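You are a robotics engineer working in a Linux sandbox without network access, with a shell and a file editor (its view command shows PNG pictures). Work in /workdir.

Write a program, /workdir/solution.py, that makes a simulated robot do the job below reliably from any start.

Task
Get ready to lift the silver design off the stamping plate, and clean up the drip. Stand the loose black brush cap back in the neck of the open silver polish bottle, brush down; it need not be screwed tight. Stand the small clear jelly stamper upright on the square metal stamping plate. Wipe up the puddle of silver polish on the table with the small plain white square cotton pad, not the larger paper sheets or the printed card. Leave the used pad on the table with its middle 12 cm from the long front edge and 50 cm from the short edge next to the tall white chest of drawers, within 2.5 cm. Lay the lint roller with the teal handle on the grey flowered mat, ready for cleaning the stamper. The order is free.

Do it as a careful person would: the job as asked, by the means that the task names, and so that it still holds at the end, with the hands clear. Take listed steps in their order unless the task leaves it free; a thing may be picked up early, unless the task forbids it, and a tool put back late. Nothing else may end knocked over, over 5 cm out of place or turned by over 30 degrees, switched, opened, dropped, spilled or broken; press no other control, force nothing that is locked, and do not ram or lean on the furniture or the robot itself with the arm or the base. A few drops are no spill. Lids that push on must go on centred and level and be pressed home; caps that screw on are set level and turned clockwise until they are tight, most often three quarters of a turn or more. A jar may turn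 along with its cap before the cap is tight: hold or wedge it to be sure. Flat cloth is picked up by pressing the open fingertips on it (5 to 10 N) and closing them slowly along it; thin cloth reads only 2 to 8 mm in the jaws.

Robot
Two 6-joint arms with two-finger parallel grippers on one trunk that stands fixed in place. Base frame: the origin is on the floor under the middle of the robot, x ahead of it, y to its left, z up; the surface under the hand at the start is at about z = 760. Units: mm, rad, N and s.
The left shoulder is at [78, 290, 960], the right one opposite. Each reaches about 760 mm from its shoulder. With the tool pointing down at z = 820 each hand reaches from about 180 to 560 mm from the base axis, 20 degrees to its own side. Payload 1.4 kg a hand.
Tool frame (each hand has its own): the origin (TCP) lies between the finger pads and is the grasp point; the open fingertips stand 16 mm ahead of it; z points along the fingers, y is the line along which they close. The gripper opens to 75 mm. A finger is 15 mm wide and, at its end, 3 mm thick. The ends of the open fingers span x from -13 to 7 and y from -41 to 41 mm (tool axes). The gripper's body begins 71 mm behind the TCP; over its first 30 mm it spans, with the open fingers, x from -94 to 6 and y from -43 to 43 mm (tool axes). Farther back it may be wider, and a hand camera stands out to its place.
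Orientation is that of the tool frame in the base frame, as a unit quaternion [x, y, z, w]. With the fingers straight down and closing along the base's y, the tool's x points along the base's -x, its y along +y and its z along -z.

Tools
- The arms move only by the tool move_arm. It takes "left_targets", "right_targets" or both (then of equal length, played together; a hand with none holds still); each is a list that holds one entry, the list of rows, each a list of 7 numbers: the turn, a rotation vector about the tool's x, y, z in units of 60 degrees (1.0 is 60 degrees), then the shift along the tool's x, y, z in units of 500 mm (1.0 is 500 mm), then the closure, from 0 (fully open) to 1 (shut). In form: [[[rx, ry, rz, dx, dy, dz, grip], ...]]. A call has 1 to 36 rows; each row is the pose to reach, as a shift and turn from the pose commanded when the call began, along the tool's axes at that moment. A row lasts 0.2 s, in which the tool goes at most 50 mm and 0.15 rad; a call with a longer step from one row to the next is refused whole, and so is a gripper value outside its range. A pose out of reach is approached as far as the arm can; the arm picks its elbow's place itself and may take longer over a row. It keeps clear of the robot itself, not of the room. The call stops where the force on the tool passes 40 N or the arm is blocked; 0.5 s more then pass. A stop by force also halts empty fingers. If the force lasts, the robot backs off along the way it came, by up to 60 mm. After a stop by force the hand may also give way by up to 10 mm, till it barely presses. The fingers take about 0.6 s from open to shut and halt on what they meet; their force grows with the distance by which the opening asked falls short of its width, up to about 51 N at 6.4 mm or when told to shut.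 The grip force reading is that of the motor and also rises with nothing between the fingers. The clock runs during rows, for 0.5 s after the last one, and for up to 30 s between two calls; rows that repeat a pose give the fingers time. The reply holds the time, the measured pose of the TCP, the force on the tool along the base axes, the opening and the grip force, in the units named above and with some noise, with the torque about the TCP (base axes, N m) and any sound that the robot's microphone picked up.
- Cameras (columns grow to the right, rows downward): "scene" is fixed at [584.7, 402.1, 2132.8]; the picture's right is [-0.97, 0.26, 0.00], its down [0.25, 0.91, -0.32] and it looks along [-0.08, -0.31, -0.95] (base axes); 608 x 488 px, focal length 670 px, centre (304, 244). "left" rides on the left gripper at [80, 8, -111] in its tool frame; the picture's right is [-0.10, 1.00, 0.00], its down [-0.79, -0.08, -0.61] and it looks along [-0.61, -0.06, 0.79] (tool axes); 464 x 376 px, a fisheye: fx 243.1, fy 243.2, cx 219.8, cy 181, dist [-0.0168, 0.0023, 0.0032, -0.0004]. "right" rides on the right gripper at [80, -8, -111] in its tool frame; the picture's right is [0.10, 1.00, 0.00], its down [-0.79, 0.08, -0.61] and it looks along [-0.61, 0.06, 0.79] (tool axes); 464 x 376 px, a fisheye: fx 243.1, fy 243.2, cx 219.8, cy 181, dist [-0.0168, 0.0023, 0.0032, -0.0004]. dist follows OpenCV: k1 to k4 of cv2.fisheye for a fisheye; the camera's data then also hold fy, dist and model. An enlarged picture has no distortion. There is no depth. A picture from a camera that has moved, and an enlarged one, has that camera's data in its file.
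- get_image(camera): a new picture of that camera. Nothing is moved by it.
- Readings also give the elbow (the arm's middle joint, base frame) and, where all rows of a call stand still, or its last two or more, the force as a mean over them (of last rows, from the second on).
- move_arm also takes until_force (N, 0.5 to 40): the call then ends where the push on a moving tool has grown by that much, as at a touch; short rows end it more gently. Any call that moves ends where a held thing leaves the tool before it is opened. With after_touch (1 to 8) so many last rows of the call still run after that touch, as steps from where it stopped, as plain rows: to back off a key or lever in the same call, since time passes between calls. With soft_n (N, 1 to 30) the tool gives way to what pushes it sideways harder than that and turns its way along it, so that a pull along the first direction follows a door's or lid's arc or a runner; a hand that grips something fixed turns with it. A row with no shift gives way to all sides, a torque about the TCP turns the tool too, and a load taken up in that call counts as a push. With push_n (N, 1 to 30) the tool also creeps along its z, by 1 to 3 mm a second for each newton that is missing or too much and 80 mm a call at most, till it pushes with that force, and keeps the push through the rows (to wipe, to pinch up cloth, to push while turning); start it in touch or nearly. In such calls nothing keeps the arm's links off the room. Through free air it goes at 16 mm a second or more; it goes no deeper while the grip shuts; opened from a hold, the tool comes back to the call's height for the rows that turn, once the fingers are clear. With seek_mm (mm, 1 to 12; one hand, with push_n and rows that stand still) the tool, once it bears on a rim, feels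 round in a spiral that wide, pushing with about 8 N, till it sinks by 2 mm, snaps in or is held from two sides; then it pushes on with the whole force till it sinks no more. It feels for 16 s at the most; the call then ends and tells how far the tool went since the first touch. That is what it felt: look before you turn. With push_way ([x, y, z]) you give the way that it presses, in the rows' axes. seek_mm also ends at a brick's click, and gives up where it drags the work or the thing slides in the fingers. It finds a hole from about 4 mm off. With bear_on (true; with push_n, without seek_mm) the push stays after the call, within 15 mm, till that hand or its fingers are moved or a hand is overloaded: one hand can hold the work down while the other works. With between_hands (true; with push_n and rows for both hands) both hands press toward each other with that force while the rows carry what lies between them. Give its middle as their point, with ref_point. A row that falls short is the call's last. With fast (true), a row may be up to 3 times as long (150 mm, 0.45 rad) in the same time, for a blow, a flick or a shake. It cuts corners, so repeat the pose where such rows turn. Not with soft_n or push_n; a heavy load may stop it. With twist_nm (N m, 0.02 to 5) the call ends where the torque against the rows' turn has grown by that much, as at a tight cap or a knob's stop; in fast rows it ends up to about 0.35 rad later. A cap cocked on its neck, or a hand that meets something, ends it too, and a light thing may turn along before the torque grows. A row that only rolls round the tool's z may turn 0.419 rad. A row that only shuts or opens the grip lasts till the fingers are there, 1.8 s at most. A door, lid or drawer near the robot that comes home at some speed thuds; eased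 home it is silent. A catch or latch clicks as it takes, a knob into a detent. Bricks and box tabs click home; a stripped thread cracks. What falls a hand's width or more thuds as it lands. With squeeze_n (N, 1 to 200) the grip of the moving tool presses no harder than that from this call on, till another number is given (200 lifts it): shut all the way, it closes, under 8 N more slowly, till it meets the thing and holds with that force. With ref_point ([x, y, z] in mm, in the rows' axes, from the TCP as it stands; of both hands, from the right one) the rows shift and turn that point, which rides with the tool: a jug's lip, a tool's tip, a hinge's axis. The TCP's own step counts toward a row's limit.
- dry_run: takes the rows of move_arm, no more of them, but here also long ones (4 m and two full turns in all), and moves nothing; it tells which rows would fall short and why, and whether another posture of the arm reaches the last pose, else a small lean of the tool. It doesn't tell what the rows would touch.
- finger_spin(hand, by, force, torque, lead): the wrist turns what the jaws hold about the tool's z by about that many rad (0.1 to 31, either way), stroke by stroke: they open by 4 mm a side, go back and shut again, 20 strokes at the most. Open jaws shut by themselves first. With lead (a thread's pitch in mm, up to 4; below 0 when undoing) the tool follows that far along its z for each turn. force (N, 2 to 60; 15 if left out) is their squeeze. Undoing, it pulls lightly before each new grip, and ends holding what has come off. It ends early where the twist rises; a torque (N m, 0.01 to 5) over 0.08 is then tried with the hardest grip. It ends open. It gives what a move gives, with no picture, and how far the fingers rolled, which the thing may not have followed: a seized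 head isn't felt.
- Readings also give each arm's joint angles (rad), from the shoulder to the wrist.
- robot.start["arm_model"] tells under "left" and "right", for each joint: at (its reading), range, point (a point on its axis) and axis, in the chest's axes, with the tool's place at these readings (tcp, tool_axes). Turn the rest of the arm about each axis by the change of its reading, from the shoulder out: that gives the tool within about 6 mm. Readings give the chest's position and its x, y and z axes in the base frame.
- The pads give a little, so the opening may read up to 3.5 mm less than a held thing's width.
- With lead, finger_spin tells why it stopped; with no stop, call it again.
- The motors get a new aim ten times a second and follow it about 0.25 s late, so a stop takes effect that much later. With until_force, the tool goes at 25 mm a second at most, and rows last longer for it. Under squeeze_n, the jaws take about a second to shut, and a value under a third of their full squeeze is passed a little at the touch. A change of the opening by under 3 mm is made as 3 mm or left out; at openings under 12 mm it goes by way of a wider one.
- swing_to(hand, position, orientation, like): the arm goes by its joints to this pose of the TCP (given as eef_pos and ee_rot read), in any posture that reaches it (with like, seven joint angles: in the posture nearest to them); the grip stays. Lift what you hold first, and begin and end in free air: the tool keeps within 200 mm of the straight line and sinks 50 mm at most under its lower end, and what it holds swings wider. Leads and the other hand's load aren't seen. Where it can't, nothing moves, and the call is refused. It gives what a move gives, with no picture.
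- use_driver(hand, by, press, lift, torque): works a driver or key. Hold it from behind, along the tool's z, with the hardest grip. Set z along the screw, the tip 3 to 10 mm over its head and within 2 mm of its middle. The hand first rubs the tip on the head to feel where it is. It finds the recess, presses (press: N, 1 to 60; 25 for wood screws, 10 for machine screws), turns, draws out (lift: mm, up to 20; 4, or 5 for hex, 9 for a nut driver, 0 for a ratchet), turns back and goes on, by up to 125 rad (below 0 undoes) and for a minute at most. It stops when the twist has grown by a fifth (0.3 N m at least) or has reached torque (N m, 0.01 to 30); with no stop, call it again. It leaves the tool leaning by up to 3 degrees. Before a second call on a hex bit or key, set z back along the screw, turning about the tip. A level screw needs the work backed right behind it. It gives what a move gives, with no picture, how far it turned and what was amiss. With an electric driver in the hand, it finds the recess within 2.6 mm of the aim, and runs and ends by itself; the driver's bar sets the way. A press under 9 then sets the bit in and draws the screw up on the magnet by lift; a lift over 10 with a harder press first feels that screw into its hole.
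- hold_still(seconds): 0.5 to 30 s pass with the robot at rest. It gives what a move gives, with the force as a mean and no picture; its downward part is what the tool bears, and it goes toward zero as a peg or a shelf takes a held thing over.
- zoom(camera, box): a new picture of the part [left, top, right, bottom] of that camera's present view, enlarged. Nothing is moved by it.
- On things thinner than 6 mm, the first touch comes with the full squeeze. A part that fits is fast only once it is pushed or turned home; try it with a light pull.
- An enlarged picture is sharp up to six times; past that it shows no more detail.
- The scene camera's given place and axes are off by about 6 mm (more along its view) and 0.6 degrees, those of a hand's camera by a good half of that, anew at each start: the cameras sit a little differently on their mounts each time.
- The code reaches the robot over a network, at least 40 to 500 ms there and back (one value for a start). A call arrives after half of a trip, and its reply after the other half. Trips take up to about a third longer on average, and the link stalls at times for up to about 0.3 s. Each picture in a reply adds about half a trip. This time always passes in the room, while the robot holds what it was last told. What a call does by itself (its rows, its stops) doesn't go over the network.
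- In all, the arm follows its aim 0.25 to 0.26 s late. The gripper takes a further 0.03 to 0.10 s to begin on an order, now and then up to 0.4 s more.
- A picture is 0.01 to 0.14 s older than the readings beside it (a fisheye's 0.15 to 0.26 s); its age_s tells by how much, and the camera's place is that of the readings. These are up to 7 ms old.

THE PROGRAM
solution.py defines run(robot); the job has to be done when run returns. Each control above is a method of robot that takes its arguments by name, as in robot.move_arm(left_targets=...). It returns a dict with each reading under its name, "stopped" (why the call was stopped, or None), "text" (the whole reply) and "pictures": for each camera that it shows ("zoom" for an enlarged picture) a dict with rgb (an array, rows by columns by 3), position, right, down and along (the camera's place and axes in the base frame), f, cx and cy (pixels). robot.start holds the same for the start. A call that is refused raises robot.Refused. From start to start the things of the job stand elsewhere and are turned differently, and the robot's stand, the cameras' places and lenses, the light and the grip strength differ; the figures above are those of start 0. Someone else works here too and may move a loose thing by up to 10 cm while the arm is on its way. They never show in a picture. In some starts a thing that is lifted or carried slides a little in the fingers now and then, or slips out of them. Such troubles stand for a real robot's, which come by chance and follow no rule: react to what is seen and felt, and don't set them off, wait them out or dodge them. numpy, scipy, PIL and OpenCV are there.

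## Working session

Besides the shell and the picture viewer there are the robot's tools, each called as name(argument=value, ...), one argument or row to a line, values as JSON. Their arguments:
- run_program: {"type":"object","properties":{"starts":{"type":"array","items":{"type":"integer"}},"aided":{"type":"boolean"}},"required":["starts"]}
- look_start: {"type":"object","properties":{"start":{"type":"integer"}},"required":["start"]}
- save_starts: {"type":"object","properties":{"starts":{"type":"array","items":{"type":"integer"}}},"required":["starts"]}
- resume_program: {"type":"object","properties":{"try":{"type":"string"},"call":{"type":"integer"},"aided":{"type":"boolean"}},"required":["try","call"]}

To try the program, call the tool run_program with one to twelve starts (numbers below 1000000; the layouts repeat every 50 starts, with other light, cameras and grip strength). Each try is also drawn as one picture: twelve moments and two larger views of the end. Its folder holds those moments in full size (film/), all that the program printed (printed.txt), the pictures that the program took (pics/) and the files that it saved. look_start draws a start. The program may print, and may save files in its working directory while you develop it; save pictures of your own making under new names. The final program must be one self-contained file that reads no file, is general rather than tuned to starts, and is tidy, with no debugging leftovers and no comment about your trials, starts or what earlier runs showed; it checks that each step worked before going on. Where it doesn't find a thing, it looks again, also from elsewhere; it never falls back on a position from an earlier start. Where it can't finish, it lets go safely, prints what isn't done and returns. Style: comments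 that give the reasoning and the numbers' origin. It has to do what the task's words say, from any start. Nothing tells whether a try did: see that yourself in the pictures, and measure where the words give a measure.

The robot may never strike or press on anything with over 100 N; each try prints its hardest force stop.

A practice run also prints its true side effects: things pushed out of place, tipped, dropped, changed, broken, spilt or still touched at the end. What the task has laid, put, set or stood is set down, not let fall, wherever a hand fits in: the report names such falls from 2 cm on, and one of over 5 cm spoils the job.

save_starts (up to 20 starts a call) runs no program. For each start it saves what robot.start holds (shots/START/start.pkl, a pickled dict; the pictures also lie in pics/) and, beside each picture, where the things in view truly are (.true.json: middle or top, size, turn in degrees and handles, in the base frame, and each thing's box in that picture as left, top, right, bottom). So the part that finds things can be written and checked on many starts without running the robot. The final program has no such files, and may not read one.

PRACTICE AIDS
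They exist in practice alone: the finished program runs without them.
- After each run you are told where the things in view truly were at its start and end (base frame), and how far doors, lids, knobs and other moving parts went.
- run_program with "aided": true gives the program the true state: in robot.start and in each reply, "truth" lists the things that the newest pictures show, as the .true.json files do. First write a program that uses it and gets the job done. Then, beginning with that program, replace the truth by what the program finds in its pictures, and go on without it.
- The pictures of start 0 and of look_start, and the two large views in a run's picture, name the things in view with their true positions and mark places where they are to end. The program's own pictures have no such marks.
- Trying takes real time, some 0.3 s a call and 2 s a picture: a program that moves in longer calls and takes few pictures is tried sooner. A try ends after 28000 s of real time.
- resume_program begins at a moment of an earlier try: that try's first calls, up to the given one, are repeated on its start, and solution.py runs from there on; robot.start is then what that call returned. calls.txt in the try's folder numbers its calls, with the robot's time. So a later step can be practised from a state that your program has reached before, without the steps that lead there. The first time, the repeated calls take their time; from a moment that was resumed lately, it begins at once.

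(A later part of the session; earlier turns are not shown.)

View /workdir/v/b.png

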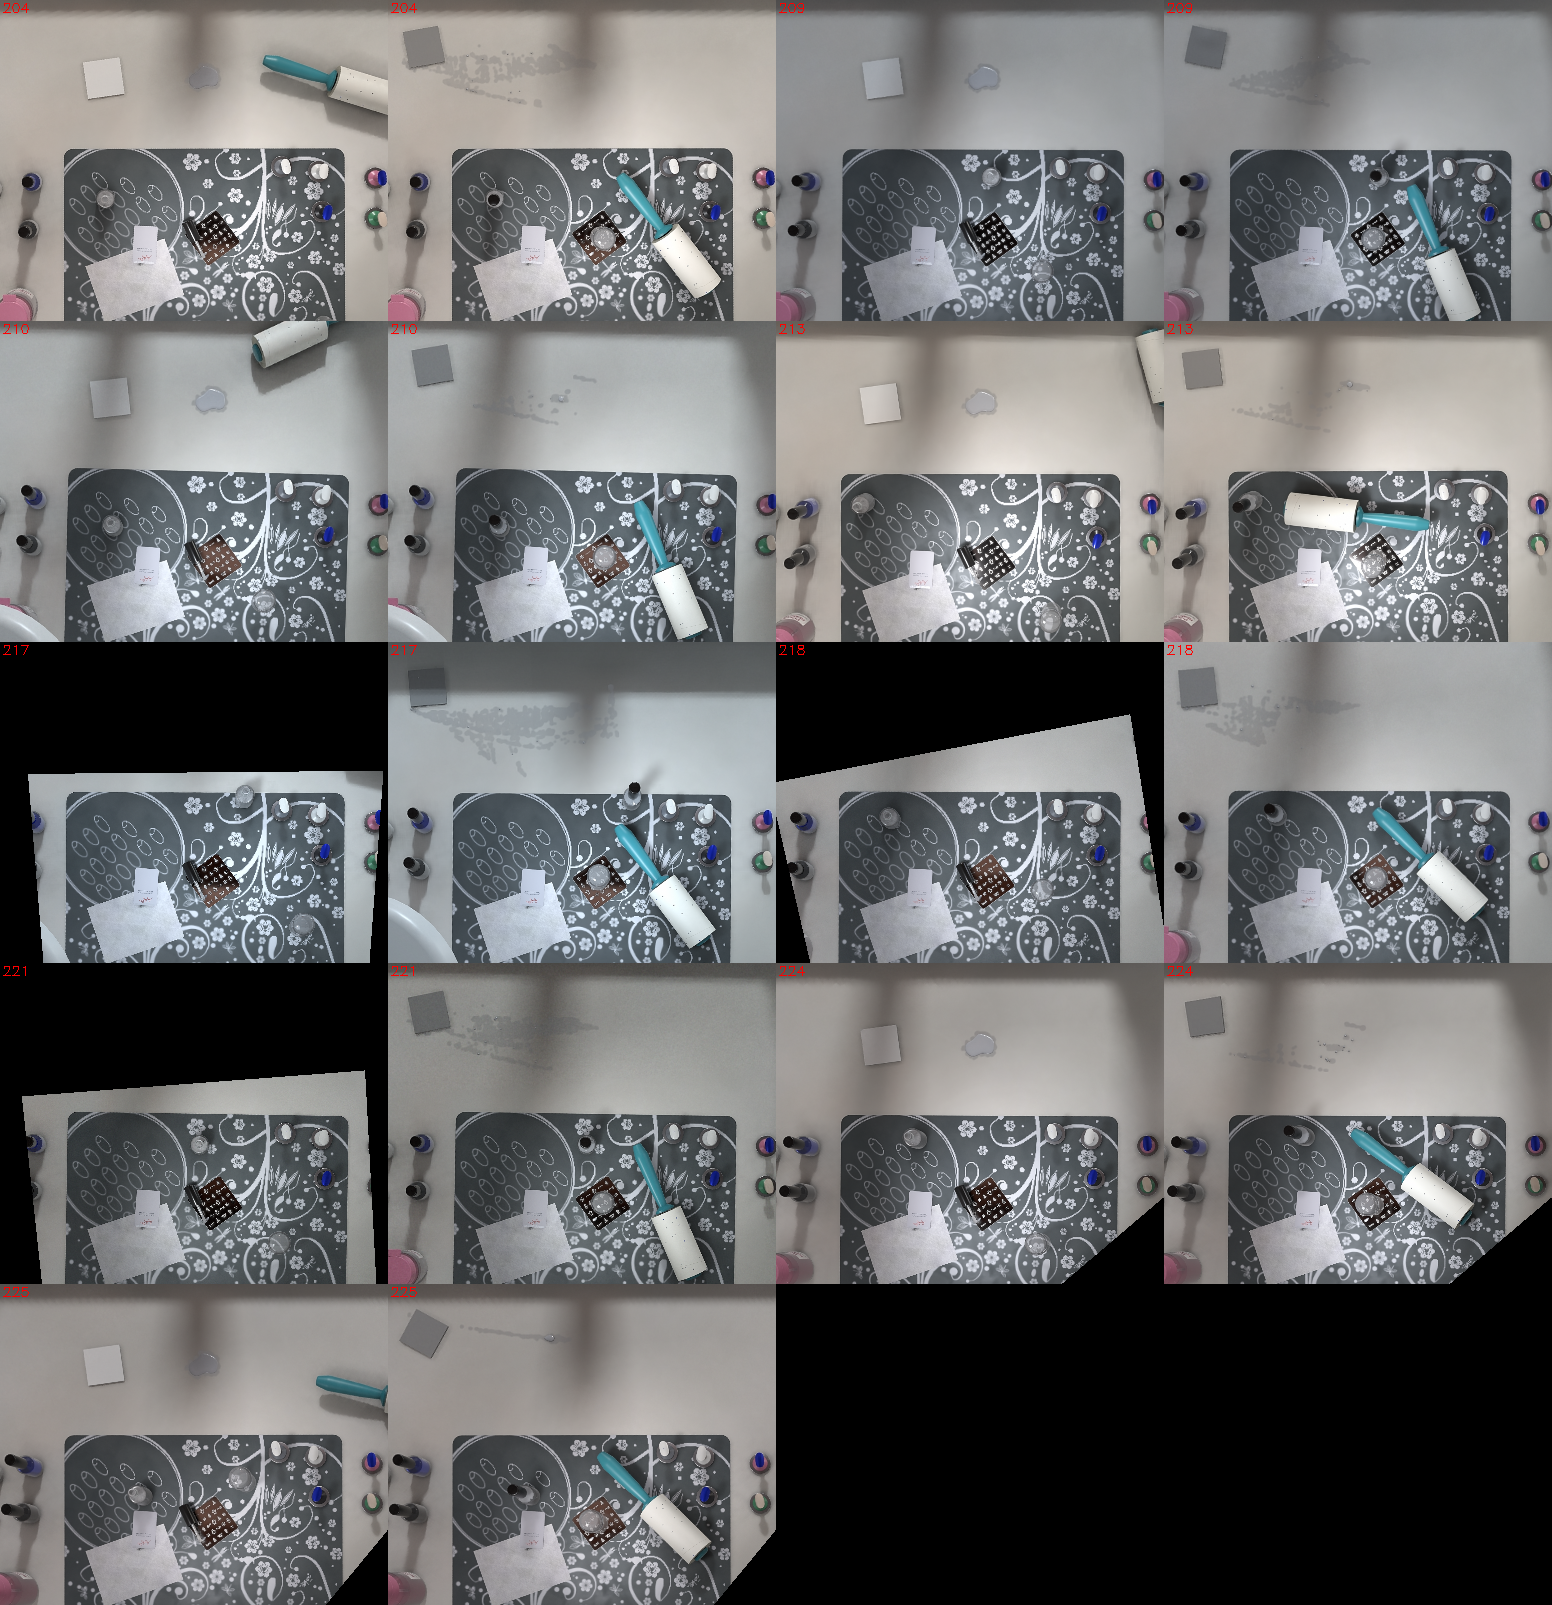

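run_program(
  starts=[227,228,230,232,233,234,236,237,240,241,242,243],
)

```text
start 227: the program ran to its end; ended at 816 s after 492 calls; force stops 0; side effects: none; picture: runs/073_start227/film.png
truly, at the start (base frame, mm): polish brush cap middle [591.0, -15.0, 770.0], turned 32.0 degrees; silver stamping polish middle [503.0, -7.0, 785.0], turned 52.0 degrees; jelly stamper middle [707.0, 96.0, 784.0], turned -23.0 degrees; penguin stamping plate middle [589.0, 12.0, 762.0], turned 126.0 degrees; cotton pad middle [350.0, -150.0, 761.0], its own corners [[319.0, -127.0, 761.0], [327.0, -181.0, 761.0], [381.0, -173.0, 761.0], [373.0, -119.0, 761.0]], 100% lying open; table front strip top [305.0, 0.0, 760.0], turned -90.0 degrees; lint roller middle [403.0, 368.0, 783.0], turned 113.0 degrees; flowered work mat middle [598.0, 0.0, 761.0], turned -90.0 degrees; polish brush cap middle [505.0, -255.0, 798.0], turned -115.0 degrees; practice nail on the grey stand middle [483.0, 115.0, 778.0], turned -78.0 degrees; practice nail on the white stand middle [490.0, 170.0, 778.0], turned -95.0 degrees; practice nail on the pink stand middle [500.0, 255.0, 777.0], turned -86.0 degrees; blue stamping polish middle [505.0, -255.0, 783.0], turned -115.0 degrees; polish brush cap middle [515.0, -315.0, 798.0], turned -101.0 degrees; practice nail on the black stand middle [550.0, 175.0, 778.0], turned -104.0 degrees; sticky roll middle [383.0, 416.0, 783.0], turned to -0.0 degrees (shut 0.0, open 360.0)
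truly, at the end (base frame, mm): polish brush cap middle [503.0, -7.0, 804.0], turned 102.0 degrees; silver stamping polish middle [503.0, -7.0, 785.0], turned 52.0 degrees; jelly stamper middle [584.0, 9.0, 785.0], turned -8.0 degrees; penguin stamping plate middle [589.0, 12.0, 762.0], turned 126.0 degrees; cotton pad middle [306.0, -253.0, 761.0], its own corners [[274.0, -231.0, 761.0], [283.0, -284.0, 761.0], [337.0, -274.0, 761.0], [328.0, -221.0, 761.0]], 100% lying open; table front strip top [305.0, 0.0, 760.0], turned -90.0 degrees; lint roller middle [588.0, 110.0, 784.0], turned 31.0 degrees; flowered work mat middle [598.0, 0.0, 761.0], turned -90.0 degrees; polish brush cap middle [520.0, -380.0, 798.0], turned -59.0 degrees
truly, parts that move: sticky roll turns from 0 (shut) to 360 (open) degrees: -0 at the start, -1.2 to 0.6 on the way, -1.2 at the end; jelly stamper head slides from 0 (shut) to 4 (open) mm: -0 at the start, -0 to -0 on the way, -0 at the end; dryer fan turns from 0 (shut) to 360 (open) degrees: 0 at the start, 0 to 0 on the way, 0 at the end
All steps are done.

start 228: the program ran to its end; ended at 687 s after 385 calls; force stops 0; side effects: none; picture: runs/073_start228/film.png
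truly, at the start (base frame, mm): polish brush cap middle [541.0, 85.0, 770.0], turned 32.0 degrees; silver stamping polish middle [427.0, -50.0, 785.0], turned 145.0 degrees; jelly stamper middle [608.0, 229.0, 784.0], turned 129.0 degrees; penguin stamping plate middle [539.0, 112.0, 762.0], turned 126.0 degrees; cotton pad middle [300.0, -50.0, 761.0], its own corners [[269.0, -27.0, 761.0], [277.0, -81.0, 761.0], [331.0, -73.0, 761.0], [323.0, -19.0, 761.0]], 100% lying open; table front strip top [255.0, 100.0, 760.0], turned -90.0 degrees; lint roller middle [296.0, 246.0, 783.0], turned 140.0 degrees; flowered work mat middle [548.0, 100.0, 761.0], turned -90.0 degrees; sticky roll middle [257.0, 278.0, 783.0], turned to -0.0 degrees (shut 0.0, open 360.0); practice nail on the grey stand middle [433.0, 215.0, 778.0], turned -78.0 degrees; polish brush cap middle [455.0, -155.0, 798.0], turned -115.0 degrees; practice nail on the white stand middle [440.0, 270.0, 778.0], turned -95.0 degrees; blue stamping polish middle [455.0, -155.0, 783.0], turned -115.0 degrees; polish brush cap middle [465.0, -215.0, 798.0], turned -101.0 degrees; practice nail on the black stand middle [500.0, 275.0, 778.0], turned -104.0 degrees; white stamping polish middle [465.0, -215.0, 783.0], turned -101.0 degrees
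truly, at the end (base frame, mm): polish brush cap middle [425.0, -48.0, 804.0], turned -116.0 degrees; silver stamping polish middle [425.0, -48.0, 785.0], turned 144.0 degrees; jelly stamper middle [540.0, 112.0, 785.0], turned 114.0 degrees; penguin stamping plate middle [539.0, 112.0, 762.0], turned 127.0 degrees; cotton pad middle [245.0, -155.0, 761.0], its own corners [[215.0, -131.0, 761.0], [221.0, -185.0, 761.0], [276.0, -179.0, 761.0], [269.0, -124.0, 761.0]], 100% lying open; table front strip top [255.0, 100.0, 760.0], turned -90.0 degrees; lint roller middle [539.0, 210.0, 784.0], turned -142.0 degrees; flowered work mat middle [547.0, 101.0, 761.0], turned -90.0 degrees; practice nail on the yellow stand middle [455.0, 415.0, 777.0], turned -68.0 degrees; practice nail on the pink stand middle [450.0, 355.0, 777.0], turned -86.0 degrees; dotting tool middle [462.0, 481.0, 764.0], turned -4.0 degrees; clean-up brush middle [465.0, 523.0, 764.0], turned 3.0 degrees; polish brush cap middle [470.0, -280.0, 798.0], turned -59.0 degrees; practice nail on the white stand middle [439.0, 270.0, 778.0], turned -95.0 degrees
truly, parts that move: sticky roll turns from 0 (shut) to 360 (open) degrees: -0 at the start, -0.3 to 3.8 on the way, 2.2 at the end; jelly stamper head slides from 0 (shut) to 4 (open) mm: -0 at the start, -0 to -0 on the way, -0 at the end; dryer fan turns from 0 (shut) to 360 (open) degrees: 0 at the start, 0 to 0 on the way, 0 at the end
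All steps are done.

start 230: the program ran to its end; ended at 733 s after 563 calls; force stops 0; side effects: none; picture: runs/073_start230/film.png
truly, at the start (base frame, mm): polish brush cap middle [641.0, 35.0, 770.0], turned 32.0 degrees; silver stamping polish middle [548.0, -46.0, 785.0], turned -168.0 degrees; jelly stamper middle [720.0, 179.0, 784.0], turned 166.0 degrees; penguin stamping plate middle [639.0, 62.0, 762.0], turned 126.0 degrees; cotton pad middle [400.0, -100.0, 761.0], its own corners [[369.0, -77.0, 761.0], [377.0, -131.0, 761.0], [431.0, -123.0, 761.0], [423.0, -69.0, 761.0]], 100% lying open; table front strip top [355.0, 50.0, 760.0], turned -90.0 degrees; lint roller middle [316.0, 410.0, 783.0], turned 14.0 degrees; flowered work mat middle [648.0, 50.0, 761.0], turned -90.0 degrees; practice nail on the grey stand middle [533.0, 165.0, 778.0], turned -78.0 degrees; practice nail on the white stand middle [540.0, 220.0, 778.0], turned -95.0 degrees; sticky roll middle [365.0, 423.0, 783.0], turned to -0.0 degrees (shut 0.0, open 360.0); polish brush cap middle [555.0, -205.0, 798.0], turned -115.0 degrees; practice nail on the pink stand middle [550.0, 305.0, 777.0], turned -86.0 degrees; practice nail on the black stand middle [600.0, 225.0, 778.0], turned -104.0 degrees; blue stamping polish middle [555.0, -205.0, 783.0], turned -115.0 degrees; polish brush cap middle [565.0, -265.0, 798.0], turned -101.0 degrees
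truly, at the end (base frame, mm): polish brush cap middle [547.0, -46.0, 804.0], turned -28.0 degrees; silver stamping polish middle [547.0, -46.0, 785.0], turned -164.0 degrees; jelly stamper middle [637.0, 63.0, 785.0], turned 159.0 degrees; penguin stamping plate middle [638.0, 62.0, 762.0], turned 126.0 degrees; cotton pad middle [346.0, -201.0, 761.0], its own corners [[316.0, -178.0, 761.0], [323.0, -232.0, 761.0], [376.0, -224.0, 761.0], [369.0, -170.0, 761.0]], 100% lying open; table front strip top [355.0, 50.0, 760.0], turned -90.0 degrees; lint roller middle [600.0, 119.0, 784.0], turned 52.0 degrees; flowered work mat middle [646.0, 51.0, 761.0], turned -90.0 degrees
truly, parts that move: sticky roll turns from 0 (shut) to 360 (open) degrees: -0 at the start, -0.8 to 5.8 on the way, 5.8 at the end; jelly stamper head slides from 0 (shut) to 4 (open) mm: -0 at the start, -0 to -0 on the way, -0 at the end; dryer fan turns from 0 (shut) to 360 (open) degrees: 0 at the start, 0 to 0 on the way, 0 at the end
All steps are done.

start 232: the program ran to its end; ended at 603 s after 370 calls; force stops 0; side effects: none; picture: runs/073_start232/film.png
truly, at the start (base frame, mm): polish brush cap middle [541.0, 85.0, 770.0], turned 32.0 degrees; silver stamping polish middle [434.0, 6.0, 785.0], turned -134.0 degrees; jelly stamper middle [553.0, 243.0, 784.0], turned -5.0 degrees; penguin stamping plate middle [539.0, 112.0, 762.0], turned 126.0 degrees; cotton pad middle [300.0, -50.0, 761.0], its own corners [[269.0, -27.0, 761.0], [277.0, -81.0, 761.0], [331.0, -73.0, 761.0], [323.0, -19.0, 761.0]], 100% lying open; table front strip top [255.0, 100.0, 760.0], turned -90.0 degrees; lint roller middle [328.0, 421.0, 783.0], turned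 -87.0 degrees; flowered work mat middle [548.0, 100.0, 761.0], turned -90.0 degrees; practice nail on the grey stand middle [433.0, 215.0, 778.0], turned -78.0 degrees; polish brush cap middle [455.0, -155.0, 798.0], turned -115.0 degrees; sticky roll middle [331.0, 370.0, 783.0], turned to -0.0 degrees (shut 0.0, open 360.0); practice nail on the white stand middle [440.0, 270.0, 778.0], turned -95.0 degrees; blue stamping polish middle [455.0, -155.0, 783.0], turned -115.0 degrees; polish brush cap middle [465.0, -215.0, 798.0], turned -101.0 degrees; polish brush cap middle [525.0, -160.0, 798.0], turned -87.0 degrees; practice nail on the black stand middle [500.0, 275.0, 778.0], turned -104.0 degrees
truly, at the end (base frame, mm): polish brush cap middle [434.0, 6.0, 804.0], turned -112.0 degrees; silver stamping polish middle [434.0, 6.0, 785.0], turned -134.0 degrees; jelly stamper middle [543.0, 109.0, 785.0], turned -13.0 degrees; penguin stamping plate middle [540.0, 111.0, 762.0], turned 127.0 degrees; cotton pad middle [250.0, -150.0, 761.0], its own corners [[219.0, -126.0, 761.0], [227.0, -181.0, 761.0], [281.0, -173.0, 761.0], [273.0, -118.0, 761.0]], 100% lying open; table front strip top [255.0, 100.0, 760.0], turned -90.0 degrees; lint roller middle [529.0, 202.0, 784.0], turned -143.0 degrees; flowered work mat middle [548.0, 100.0, 761.0], turned -90.0 degrees; practice nail on the yellow stand middle [455.0, 415.0, 777.0], turned -68.0 degrees; practice nail on the pink stand middle [450.0, 355.0, 777.0], turned -86.0 degrees; dotting tool middle [462.0, 481.0, 764.0], turned -4.0 degrees; clean-up brush middle [465.0, 523.0, 764.0], turned 3.0 degrees; practice nail on the white stand middle [440.0, 270.0, 778.0], turned -95.0 degrees; polish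 brush cap middle [470.0, -280.0, 798.0], turned -59.0 degrees
truly, parts that move: sticky roll turns from 0 (shut) to 360 (open) degrees: -0 at the start, -0.7 to 1 on the way, 0.9 at the end; jelly stamper head slides from 0 (shut) to 4 (open) mm: -0 at the start, -0 to -0 on the way, -0 at the end
All steps are done.

start 233: the program ran to its end; ended at 654 s after 453 calls; force stops 0; side effects: none; picture: runs/073_start233/film.png
truly, at the start (base frame, mm): polish brush cap middle [641.0, -14.0, 770.0], turned 32.0 degrees; silver stamping polish middle [543.0, -76.0, 785.0], turned -125.0 degrees; jelly stamper middle [654.0, 161.0, 784.0], turned 16.0 degrees; penguin stamping plate middle [639.0, 12.0, 762.0], turned 127.0 degrees; cotton pad middle [400.0, -150.0, 761.0], its own corners [[369.0, -127.0, 761.0], [377.0, -181.0, 761.0], [431.0, -173.0, 761.0], [423.0, -119.0, 761.0]], 100% lying open; table front strip top [355.0, 0.0, 760.0], turned -90.0 degrees; lint roller middle [394.0, 378.0, 783.0], turned -153.0 degrees; flowered work mat middle [648.0, 0.0, 761.0], turned -90.0 degrees; practice nail on the grey stand middle [533.0, 115.0, 778.0], turned -78.0 degrees; sticky roll middle [349.0, 354.0, 783.0], turned to -0.0 degrees (shut 0.0, open 360.0); practice nail on the white stand middle [540.0, 170.0, 778.0], turned -95.0 degrees; practice nail on the pink stand middle [550.0, 255.0, 777.0], turned -86.0 degrees; practice nail on the black stand middle [600.0, 175.0, 778.0], turned -104.0 degrees; polish brush cap middle [555.0, -255.0, 798.0], turned -115.0 degrees; practice nail on the yellow stand middle [555.0, 315.0, 777.0], turned -68.0 degrees; jelly stamper head middle [654.0, 161.0, 813.0], slid to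 -0.0 (shut 0.0, open 4.0)
truly, at the end (base frame, mm): polish brush cap middle [542.0, -75.0, 804.0], turned -43.0 degrees; silver stamping polish middle [542.0, -75.0, 785.0], turned -125.0 degrees; jelly stamper middle [639.0, 12.0, 785.0], turned -13.0 degrees; penguin stamping plate middle [639.0, 12.0, 762.0], turned 126.0 degrees; cotton pad middle [349.0, -253.0, 761.0], its own corners [[319.0, -229.0, 761.0], [324.0, -283.0, 761.0], [379.0, -277.0, 761.0], [373.0, -223.0, 761.0]], 100% lying open; table front strip top [355.0, 0.0, 760.0], turned -90.0 degrees; lint roller middle [614.0, 86.0, 784.0], turned 45.0 degrees; flowered work mat middle [647.0, 1.0, 761.0], turned -90.0 degrees
truly, parts that move: sticky roll turns from 0 (shut) to 360 (open) degrees: -0 at the start, -3.7 to 3.1 on the way, 0.3 at the end; jelly stamper head slides from 0 (shut) to 4 (open) mm: -0 at the start, -0 to -0 on the way, -0 at the end
All steps are done.

start 234: the program did not end by itself; ended at 247 s after 172 calls; force stops 0; side effects: none; picture: runs/073_start234/film.png
truly, at the start (base frame, mm): polish brush cap middle [641.0, 35.0, 770.0], turned 32.0 degrees; silver stamping polish middle [545.0, -19.0, 785.0], turned 30.0 degrees; jelly stamper middle [710.0, 77.0, 784.0], turned 159.0 degrees; penguin stamping plate middle [639.0, 62.0, 762.0], turned 126.0 degrees; cotton pad middle [400.0, -100.0, 761.0], its own corners [[369.0, -77.0, 761.0], [377.0, -131.0, 761.0], [431.0, -123.0, 761.0], [423.0, -69.0, 761.0]], 100% lying open; table front strip top [355.0, 50.0, 760.0], turned -90.0 degrees; lint roller middle [392.0, 375.0, 783.0], turned 133.0 degrees; flowered work mat middle [648.0, 50.0, 761.0], turned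 -90.0 degrees; polish brush cap middle [555.0, -205.0, 798.0], turned -115.0 degrees; sticky roll middle [358.0, 412.0, 783.0], turned to -0.0 degrees (shut 0.0, open 360.0); practice nail on the grey stand middle [533.0, 165.0, 778.0], turned -78.0 degrees; blue stamping polish middle [555.0, -205.0, 783.0], turned -115.0 degrees; polish brush cap middle [565.0, -265.0, 798.0], turned -101.0 degrees; practice nail on the white stand middle [540.0, 220.0, 778.0], turned -95.0 degrees; white stamping polish middle [565.0, -265.0, 783.0], turned -101.0 degrees; practice nail on the pink stand middle [550.0, 305.0, 777.0], turned -86.0 degrees
truly, at the end (base frame, mm): polish brush cap middle [545.0, -19.0, 804.0], turned -99.0 degrees; silver stamping polish middle [545.0, -19.0, 785.0], turned 30.0 degrees; jelly stamper middle [710.0, 77.0, 784.0], turned 159.0 degrees; penguin stamping plate middle [639.0, 62.0, 762.0], turned 127.0 degrees; cotton pad middle [400.0, -100.0, 761.0], its own corners [[369.0, -77.0, 761.0], [377.0, -131.0, 761.0], [431.0, -123.0, 761.0], [423.0, -69.0, 761.0]], 100% lying open; table front strip top [355.0, 50.0, 760.0], turned -90.0 degrees; lint roller middle [392.0, 375.0, 783.0], turned 133.0 degrees; flowered work mat middle [648.0, 50.0, 761.0], turned -90.0 degrees; jelly stamper head middle [710.0, 77.0, 813.0], slid to -0.0 (shut 0.0, open 4.0); scraper card middle [649.0, -39.0, 762.0], turned -93.0 degrees; paper towel middle [702.0, -54.0, 762.0], its own corners [[640.0, -10.0, 762.0], [681.0, -128.0, 762.0], [765.0, -99.0, 762.0], [724.0, 19.0, 762.0]], 100% lying open; practice nail on the black stand middle [600.0, 225.0, 778.0], turned -104.0 degrees; practice nail on the white stand middle [540.0, 220.0, 778.0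], turned -95.0 degrees; polish brush cap middle [929.0, 95.0, 810.0], turned -73.0 degrees; polish brush cap middle [928.0, 40.0, 810.0], turned -76.0 degrees; polish brush cap middle [928.0, 150.0, 810.0], turned -110.0 degrees
truly, parts that move: sticky roll turns from 0 (shut) to 360 (open) degrees: -0 at the start, -0 to -0 on the way, -0 at the end; jelly stamper head slides from 0 (shut) to 4 (open) mm: -0 at the start, -0 to -0 on the way, -0 at the end

start 236: the program ran to its end; ended at 629 s after 411 calls; force stops 0; side effects: none; picture: runs/073_start236/film.png
truly, at the start (base frame, mm): polish brush cap middle [591.0, 35.0, 770.0], turned 32.0 degrees; silver stamping polish middle [534.0, -54.0, 785.0], turned -10.0 degrees; jelly stamper middle [699.0, 139.0, 784.0], turned -35.0 degrees; penguin stamping plate middle [589.0, 62.0, 762.0], turned 126.0 degrees; cotton pad middle [350.0, -100.0, 761.0], its own corners [[319.0, -77.0, 761.0], [327.0, -131.0, 761.0], [381.0, -123.0, 761.0], [373.0, -69.0, 761.0]], 100% lying open; table front strip top [305.0, 50.0, 760.0], turned -90.0 degrees; lint roller middle [387.0, 293.0, 783.0], turned 79.0 degrees; flowered work mat middle [598.0, 50.0, 761.0], turned -90.0 degrees; sticky roll middle [397.0, 344.0, 783.0], turned to -0.0 degrees (shut 0.0, open 360.0); practice nail on the grey stand middle [483.0, 165.0, 778.0], turned -78.0 degrees; practice nail on the white stand middle [490.0, 220.0, 778.0], turned -95.0 degrees; polish brush cap middle [505.0, -205.0, 798.0], turned -115.0 degrees; practice nail on the pink stand middle [500.0, 305.0, 777.0], turned -86.0 degrees; blue stamping polish middle [505.0, -205.0, 783.0], turned -115.0 degrees; practice nail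 on the black stand middle [550.0, 225.0, 778.0], turned -104.0 degrees; polish brush cap middle [515.0, -265.0, 798.0], turned -101.0 degrees
truly, at the end (base frame, mm): polish brush cap middle [534.0, -54.0, 804.0], turned -44.0 degrees; silver stamping polish middle [534.0, -54.0, 785.0], turned -9.0 degrees; jelly stamper middle [586.0, 62.0, 785.0], turned -35.0 degrees; penguin stamping plate middle [589.0, 62.0, 762.0], turned 127.0 degrees; cotton pad middle [299.0, -203.0, 761.0], its own corners [[269.0, -179.0, 761.0], [274.0, -233.0, 761.0], [329.0, -228.0, 761.0], [323.0, -173.0, 761.0]], 100% lying open; table front strip top [305.0, 50.0, 760.0], turned -90.0 degrees; lint roller middle [591.0, 150.0, 784.0], turned 30.0 degrees; flowered work mat middle [598.0, 50.0, 761.0], turned -90.0 degrees
truly, parts that move: sticky roll turns from 0 (shut) to 360 (open) degrees: -0 at the start, -7.5 to -0 on the way, -6.2 at the end; jelly stamper head slides from 0 (shut) to 4 (open) mm: -0 at the start, -0 to -0 on the way, -0 at the end; dispenser lid turns from 0 (shut) to 125 (open) degrees: 0 at the start, 0 to 0 on the way, 0 at the end
All steps are done.

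start 237: the program ran to its end; ended at 904 s after 479 calls; force stops 0; side effects: none; picture: runs/073_start237/film.png
truly, at the start (base frame, mm): polish brush cap middle [591.0, 85.0, 770.0], turned 32.0 degrees; silver stamping polish middle [534.0, 190.0, 785.0], turned 95.0 degrees; jelly stamper middle [688.0, 239.0, 784.0], turned 19.0 degrees; penguin stamping plate middle [589.0, 112.0, 762.0], turned 126.0 degrees; cotton pad middle [350.0, -50.0, 761.0], its own corners [[319.0, -27.0, 761.0], [327.0, -81.0, 761.0], [381.0, -73.0, 761.0], [373.0, -19.0, 761.0]], 100% lying open; table front strip top [305.0, 100.0, 760.0], turned -90.0 degrees; lint roller middle [313.0, 314.0, 783.0], turned -136.0 degrees; flowered work mat middle [598.0, 100.0, 761.0], turned -90.0 degrees; sticky roll middle [277.0, 278.0, 783.0], turned to -0.0 degrees (shut 0.0, open 360.0); practice nail on the grey stand middle [483.0, 215.0, 778.0], turned -78.0 degrees; practice nail on the white stand middle [490.0, 270.0, 778.0], turned -95.0 degrees; practice nail on the pink stand middle [500.0, 355.0, 777.0], turned -86.0 degrees; polish brush cap middle [505.0, -155.0, 798.0], turned -115.0 degrees; practice nail on the black stand middle [550.0, 275.0, 778.0], turned -104.0 degrees; blue stamping polish middle [505.0, -155.0, 783.0], turned -115.0 degrees; practice nail on the yellow stand middle [505.0, 415.0, 777.0], turned -68.0 degrees
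truly, at the end (base frame, mm): polish brush cap middle [534.0, 191.0, 804.0], turned 41.0 degrees; silver stamping polish middle [534.0, 191.0, 785.0], turned 95.0 degrees; jelly stamper middle [589.0, 112.0, 785.0], turned -4.0 degrees; penguin stamping plate middle [590.0, 111.0, 762.0], turned 127.0 degrees; cotton pad middle [294.0, -157.0, 761.0], its own corners [[263.0, -134.0, 761.0], [271.0, -188.0, 761.0], [324.0, -180.0, 761.0], [317.0, -126.0, 761.0]], 100% lying open; table front strip top [305.0, 100.0, 760.0], turned -90.0 degrees; lint roller middle [503.0, 40.0, 784.0], turned 90.0 degrees; flowered work mat middle [597.0, 99.0, 761.0], turned -90.0 degrees
truly, parts that move: sticky roll turns from 0 (shut) to 360 (open) degrees: -0 at the start, -0.7 to 6.6 on the way, 6.6 at the end; jelly stamper head slides from 0 (shut) to 4 (open) mm: -0 at the start, -0 to -0 on the way, -0 at the end; dryer fan turns from 0 (shut) to 360 (open) degrees: 0 at the start, 0 to 0 on the way, 0 at the end; dryer power key slides from 0 (shut) to 2 (open) mm: -0 at the start, -0 to -0 on the way, -0 at the end
All steps are done.

start 240: the program ran to its end; ended at 603 s after 399 calls; force stops 0; side effects: none; picture: runs/073_start240/film.png
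truly, at the start (base frame, mm): polish brush cap middle [641.0, 85.0, 770.0], turned 32.0 degrees; silver stamping polish middle [561.0, 90.0, 785.0], turned 70.0 degrees; jelly stamper middle [636.0, 201.0, 784.0], turned -14.0 degrees; penguin stamping plate middle [639.0, 112.0, 762.0], turned 126.0 degrees; cotton pad middle [400.0, -50.0, 761.0], its own corners [[369.0, -27.0, 761.0], [377.0, -81.0, 761.0], [431.0, -73.0, 761.0], [423.0, -19.0, 761.0]], 100% lying open; table front strip top [355.0, 100.0, 760.0], turned -90.0 degrees; lint roller middle [309.0, 491.0, 783.0], turned 29.0 degrees; flowered work mat middle [648.0, 100.0, 761.0], turned -90.0 degrees; practice nail on the grey stand middle [533.0, 215.0, 778.0], turned -78.0 degrees; practice nail on the white stand middle [540.0, 270.0, 778.0], turned -95.0 degrees; polish brush cap middle [555.0, -155.0, 798.0], turned -115.0 degrees; blue stamping polish middle [555.0, -155.0, 783.0], turned -115.0 degrees; polish brush cap middle [565.0, -215.0, 798.0], turned -101.0 degrees; practice nail on the pink stand middle [550.0, 355.0, 777.0], turned -86.0 degrees; jelly stamper head middle [636.0, 201.0, 813.0], slid to -0.0 (shut 0.0, open 4.0); practice nail on the black stand middle [600.0, 275.0, 778.0], turned -104.0 degrees
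truly, at the end (base frame, mm): polish brush cap middle [560.0, 88.0, 804.0], turned 32.0 degrees; jelly stamper middle [639.0, 112.0, 785.0], turned -29.0 degrees; penguin stamping plate middle [640.0, 112.0, 762.0], turned 127.0 degrees; cotton pad middle [353.0, -155.0, 761.0], its own corners [[320.0, -135.0, 761.0], [332.0, -187.0, 761.0], [385.0, -176.0, 761.0], [373.0, -123.0, 761.0]], 100% lying open; table front strip top [355.0, 100.0, 760.0], turned -90.0 degrees; lint roller middle [591.0, 188.0, 784.0], turned 46.0 degrees; flowered work mat middle [648.0, 100.0, 761.0], turned -90.0 degrees
truly, parts that move: jelly stamper head slides from 0 (shut) to 4 (open) mm: -0 at the start, -0 to -0 on the way, -0 at the end; sticky roll turns from 0 (shut) to 360 (open) degrees: -0 at the start, -65.3 to -0 on the way, -65.2 at the end
Could not lay the lint roller on the mat this time: the left arm was stopped: stopped in row 8 (left hand): the held thing left the tool; the commanded pose is now the measured one
All steps are done.

start 241: the program ran to its end; ended at 557 s after 335 calls; force stops 0; side effects: none; picture: runs/073_start241/film.png
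truly, at the start (base frame, mm): polish brush cap middle [541.0, 35.0, 770.0], turned 32.0 degrees; silver stamping polish middle [472.0, 88.0, 785.0], turned -4.0 degrees; jelly stamper middle [660.0, 125.0, 784.0], turned -179.0 degrees; penguin stamping plate middle [539.0, 62.0, 762.0], turned 126.0 degrees; cotton pad middle [300.0, -100.0, 761.0], its own corners [[269.0, -77.0, 761.0], [277.0, -131.0, 761.0], [331.0, -123.0, 761.0], [323.0, -69.0, 761.0]], 100% lying open; table front strip top [255.0, 50.0, 760.0], turned -90.0 degrees; lint roller middle [369.0, 380.0, 783.0], turned -78.0 degrees; flowered work mat middle [548.0, 50.0, 761.0], turned -90.0 degrees; polish brush cap middle [455.0, -205.0, 798.0], turned -115.0 degrees; practice nail on the grey stand middle [433.0, 165.0, 778.0], turned -78.0 degrees; practice nail on the white stand middle [440.0, 220.0, 778.0], turned -95.0 degrees; blue stamping polish middle [455.0, -205.0, 783.0], turned -115.0 degrees; polish brush cap middle [465.0, -265.0, 798.0], turned -101.0 degrees; sticky roll middle [379.0, 330.0, 783.0], turned to -0.0 degrees (shut 0.0, open 360.0); polish brush cap middle [525.0, -210.0, 798.0], turned -87.0 degrees; white stamping polish middle [465.0, -265.0, 783.0], turned -101.0 degrees
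truly, at the end (base frame, mm): polish brush cap middle [476.0, 90.0, 804.0], turned 52.0 degrees; silver stamping polish middle [476.0, 90.0, 785.0], turned -4.0 degrees; jelly stamper middle [541.0, 66.0, 785.0], turned 173.0 degrees; penguin stamping plate middle [544.0, 63.0, 762.0], turned 126.0 degrees; cotton pad middle [252.0, -204.0, 761.0], its own corners [[220.0, -183.0, 761.0], [231.0, -236.0, 761.0], [285.0, -225.0, 761.0], [274.0, -172.0, 761.0]], 100% lying open; table front strip top [255.0, 50.0, 760.0], turned -90.0 degrees; lint roller middle [606.0, 132.0, 784.0], turned -58.0 degrees; flowered work mat middle [552.0, 52.0, 761.0], turned -90.0 degrees; practice nail on the yellow stand middle [455.0, 365.0, 777.0], turned -68.0 degrees; polish brush cap middle [470.0, -330.0, 798.0], turned -59.0 degrees; clean-up brush middle [465.0, 473.0, 764.0], turned 3.0 degrees; dotting tool middle [462.0, 431.0, 764.0], turned -4.0 degrees; practice nail on the pink stand middle [450.0, 305.0, 777.0], turned -86.0 degrees; gel polish bottle middle [470.0, -330.0, 783.0], turned -59.0 degrees; polish brush cap middle [465.0, -265.0, 798.0], turned -101.0 degrees
truly, parts that move: sticky roll turns from 0 (shut) to 360 (open) degrees: -0 at the start, -23.1 to 1.7 on the way, -23.1 at the end; jelly stamper head slides from 0 (shut) to 4 (open) mm: -0 at the start, -0 to -0 on the way, -0 at the end
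All steps are done.

start 242: the program ran to its end; ended at 670 s after 493 calls; force stops 0; side effects: none; picture: runs/073_start242/film.png
truly, at the start (base frame, mm): polish brush cap middle [641.0, 35.0, 770.0], turned 32.0 degrees; silver stamping polish middle [563.0, -79.0, 785.0], turned -176.0 degrees; jelly stamper middle [717.0, 155.0, 784.0], turned 24.0 degrees; penguin stamping plate middle [639.0, 62.0, 762.0], turned 126.0 degrees; cotton pad middle [400.0, -100.0, 761.0], its own corners [[369.0, -77.0, 761.0], [377.0, -131.0, 761.0], [431.0, -123.0, 761.0], [423.0, -69.0, 761.0]], 100% lying open; table front strip top [355.0, 50.0, 760.0], turned -90.0 degrees; lint roller middle [382.0, 225.0, 783.0], turned 67.0 degrees; flowered work mat middle [648.0, 50.0, 761.0], turned -90.0 degrees; sticky roll middle [402.0, 273.0, 783.0], turned to -0.0 degrees (shut 0.0, open 360.0); practice nail on the grey stand middle [533.0, 165.0, 778.0], turned -78.0 degrees; practice nail on the white stand middle [540.0, 220.0, 778.0], turned -95.0 degrees; polish brush cap middle [555.0, -205.0, 798.0], turned -115.0 degrees; practice nail on the pink stand middle [550.0, 305.0, 777.0], turned -86.0 degrees; blue stamping polish middle [555.0, -205.0, 783.0], turned -115.0 degrees; practice nail on the black stand middle [600.0, 225.0, 778.0], turned -104.0 degrees; polish brush cap middle [565.0, -265.0, 798.0], turned -101.0 degrees
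truly, at the end (base frame, mm): polish brush cap middle [563.0, -79.0, 804.0], turned -40.0 degrees; silver stamping polish middle [563.0, -79.0, 785.0], turned -176.0 degrees; jelly stamper middle [637.0, 64.0, 785.0], turned 17.0 degrees; penguin stamping plate middle [638.0, 63.0, 762.0], turned 126.0 degrees; cotton pad middle [352.0, -205.0, 761.0], its own corners [[322.0, -180.0, 761.0], [327.0, -234.0, 761.0], [382.0, -229.0, 761.0], [376.0, -175.0, 761.0]], 100% lying open; table front strip top [355.0, 50.0, 760.0], turned -90.0 degrees; lint roller middle [613.0, 136.0, 784.0], turned 46.0 degrees; flowered work mat middle [647.0, 51.0, 761.0], turned -90.0 degrees
truly, parts that move: sticky roll turns from 0 (shut) to 360 (open) degrees: -0 at the start, -4.6 to -0 on the way, -2.2 at the end; jelly stamper head slides from 0 (shut) to 4 (open) mm: -0 at the start, -0 to -0 on the way, -0 at the end
All steps are done.

start 243: the program ran to its end; ended at 849 s after 517 calls; force stops 0; side effects: none; picture: runs/073_start243/film.png
truly, at the start (base frame, mm): polish brush cap middle [641.0, 85.0, 770.0], turned 32.0 degrees; silver stamping polish middle [557.0, 134.0, 785.0], turned -91.0 degrees; jelly stamper middle [664.0, 229.0, 784.0], turned -1.0 degrees; penguin stamping plate middle [639.0, 112.0, 762.0], turned 126.0 degrees; cotton pad middle [400.0, -50.0, 761.0], its own corners [[369.0, -27.0, 761.0], [377.0, -81.0, 761.0], [431.0, -73.0, 761.0], [423.0, -19.0, 761.0]], 100% lying open; table front strip top [355.0, 100.0, 760.0], turned -90.0 degrees; lint roller middle [345.0, 368.0, 783.0], turned -2.0 degrees; flowered work mat middle [648.0, 100.0, 761.0], turned -90.0 degrees; sticky roll middle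 [396.0, 366.0, 783.0], turned to -0.0 degrees (shut 0.0, open 360.0); practice nail on the grey stand middle [533.0, 215.0, 778.0], turned -78.0 degrees; practice nail on the white stand middle [540.0, 270.0, 778.0], turned -95.0 degrees; practice nail on the pink stand middle [550.0, 355.0, 777.0], turned -86.0 degrees; polish brush cap middle [555.0, -155.0, 798.0], turned -115.0 degrees; practice nail on the black stand middle [600.0, 275.0, 778.0], turned -104.0 degrees; practice nail on the yellow stand middle [555.0, 415.0, 777.0], turned -68.0 degrees; blue stamping polish middle [555.0, -155.0, 783.0], turned -115.0 degrees
truly, at the end (base frame, mm): polish brush cap middle [554.0, 133.0, 804.0], turned 37.0 degrees; silver stamping polish middle [554.0, 133.0, 785.0], turned -91.0 degrees; jelly stamper middle [632.0, 111.0, 785.0], turned -16.0 degrees; penguin stamping plate middle [636.0, 111.0, 762.0], turned 126.0 degrees; cotton pad middle [350.0, -142.0, 761.0], its own corners [[321.0, -117.0, 761.0], [326.0, -172.0, 761.0], [380.0, -166.0, 761.0], [375.0, -112.0, 761.0]], 100% lying open; table front strip top [355.0, 100.0, 760.0], turned -90.0 degrees; lint roller middle [533.0, 20.0, 784.0], turned -83.0 degrees; flowered work mat middle [645.0, 99.0, 761.0], turned -90.0 degrees
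truly, parts that move: sticky roll turns from 0 (shut) to 360 (open) degrees: -0 at the start, -2.7 to 0.5 on the way, -0.8 at the end; jelly stamper head slides from 0 (shut) to 4 (open) mm: -0 at the start, -0 to -0 on the way, -0 at the end
All steps are done.
```

```bash
cd /workdir/runs/073_start234 && ls -la --time-style=full-iso . | head -20; echo; cat printed.txt; tail -12 calls.txt | cut -c1-200; ls -lt --time-style=full-iso pics | head -8; free -m; nproc; cat /sys/fs/cgroup/memory.max /sys/fs/cgroup/memory.peak /sys/fs/cgroup/memory.events 2>/dev/null; dmesg 2>/dev/null | tail -3; df -h /workdir /tmp | cat
```

```text
total 1356
drwxr-xr-x   4 agent agent    4096 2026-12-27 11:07:30.265100686 +0000 .
drwxr-xr-x 336 agent agent   12288 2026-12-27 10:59:07.145082297 +0000 ..
-rw-r--r--   1 agent agent    3312 1970-01-01 00:00:00.000000000 +0000 calls.txt
drwxr-xr-x   2 agent agent    4096 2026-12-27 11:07:29.693100665 +0000 film
-rw-r--r--   1 agent agent 1241430 1970-01-01 00:00:00.000000000 +0000 film.png
drwxr-xr-x   2 agent agent   12288 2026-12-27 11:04:30.258684522 +0000 pics
-rw-r--r--   1 agent agent       0 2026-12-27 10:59:05.413082234 +0000 printed.txt
-rw-r--r--   1 agent agent  104896 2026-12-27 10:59:05.066301565 +0000 solution.py

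161 221.0 s zoom
162 221.2 s zoom
163 224.5 s zoom
164 224.6 s zoom
165 224.8 s zoom
166 225.0 s zoom
167 225.2 s zoom
168 225.4 s zoom
169 225.6 s zoom
170 225.8 s zoom
171 225.9 s zoom
172 246.7 s move_arm
total 27960
-rw-r--r-- 1 agent agent    272 1970-01-01 00:00:00.000000000 +0000 000_left.json
-rw-r--r-- 1 agent agent 194635 1970-01-01 00:00:00.000000000 +0000 000_left.png
-rw-r--r-- 1 agent agent    273 1970-01-01 00:00:00.000000000 +0000 000_right.json
-rw-r--r-- 1 agent agent 233925 1970-01-01 00:00:00.000000000 +0000 000_right.png
-rw-r--r-- 1 agent agent    194 1970-01-01 00:00:00.000000000 +0000 000_scene.json
-rw-r--r-- 1 agent agent 397785 1970-01-01 00:00:00.000000000 +0000 000_scene.png
-rw-r--r-- 1 agent agent    197 1970-01-01 00:00:00.000000000 +0000 002_zoom.json
               total        used        free      shared  buff/cache   available
Mem:            3984         368        3459          13         386        3616
Swap:              0           0           0
2
Filesystem      Size  Used Avail Use% Mounted on
/dev/vda        252G   36G   46G  44% /
/dev/vda        252G   36G   46G  44% /
```

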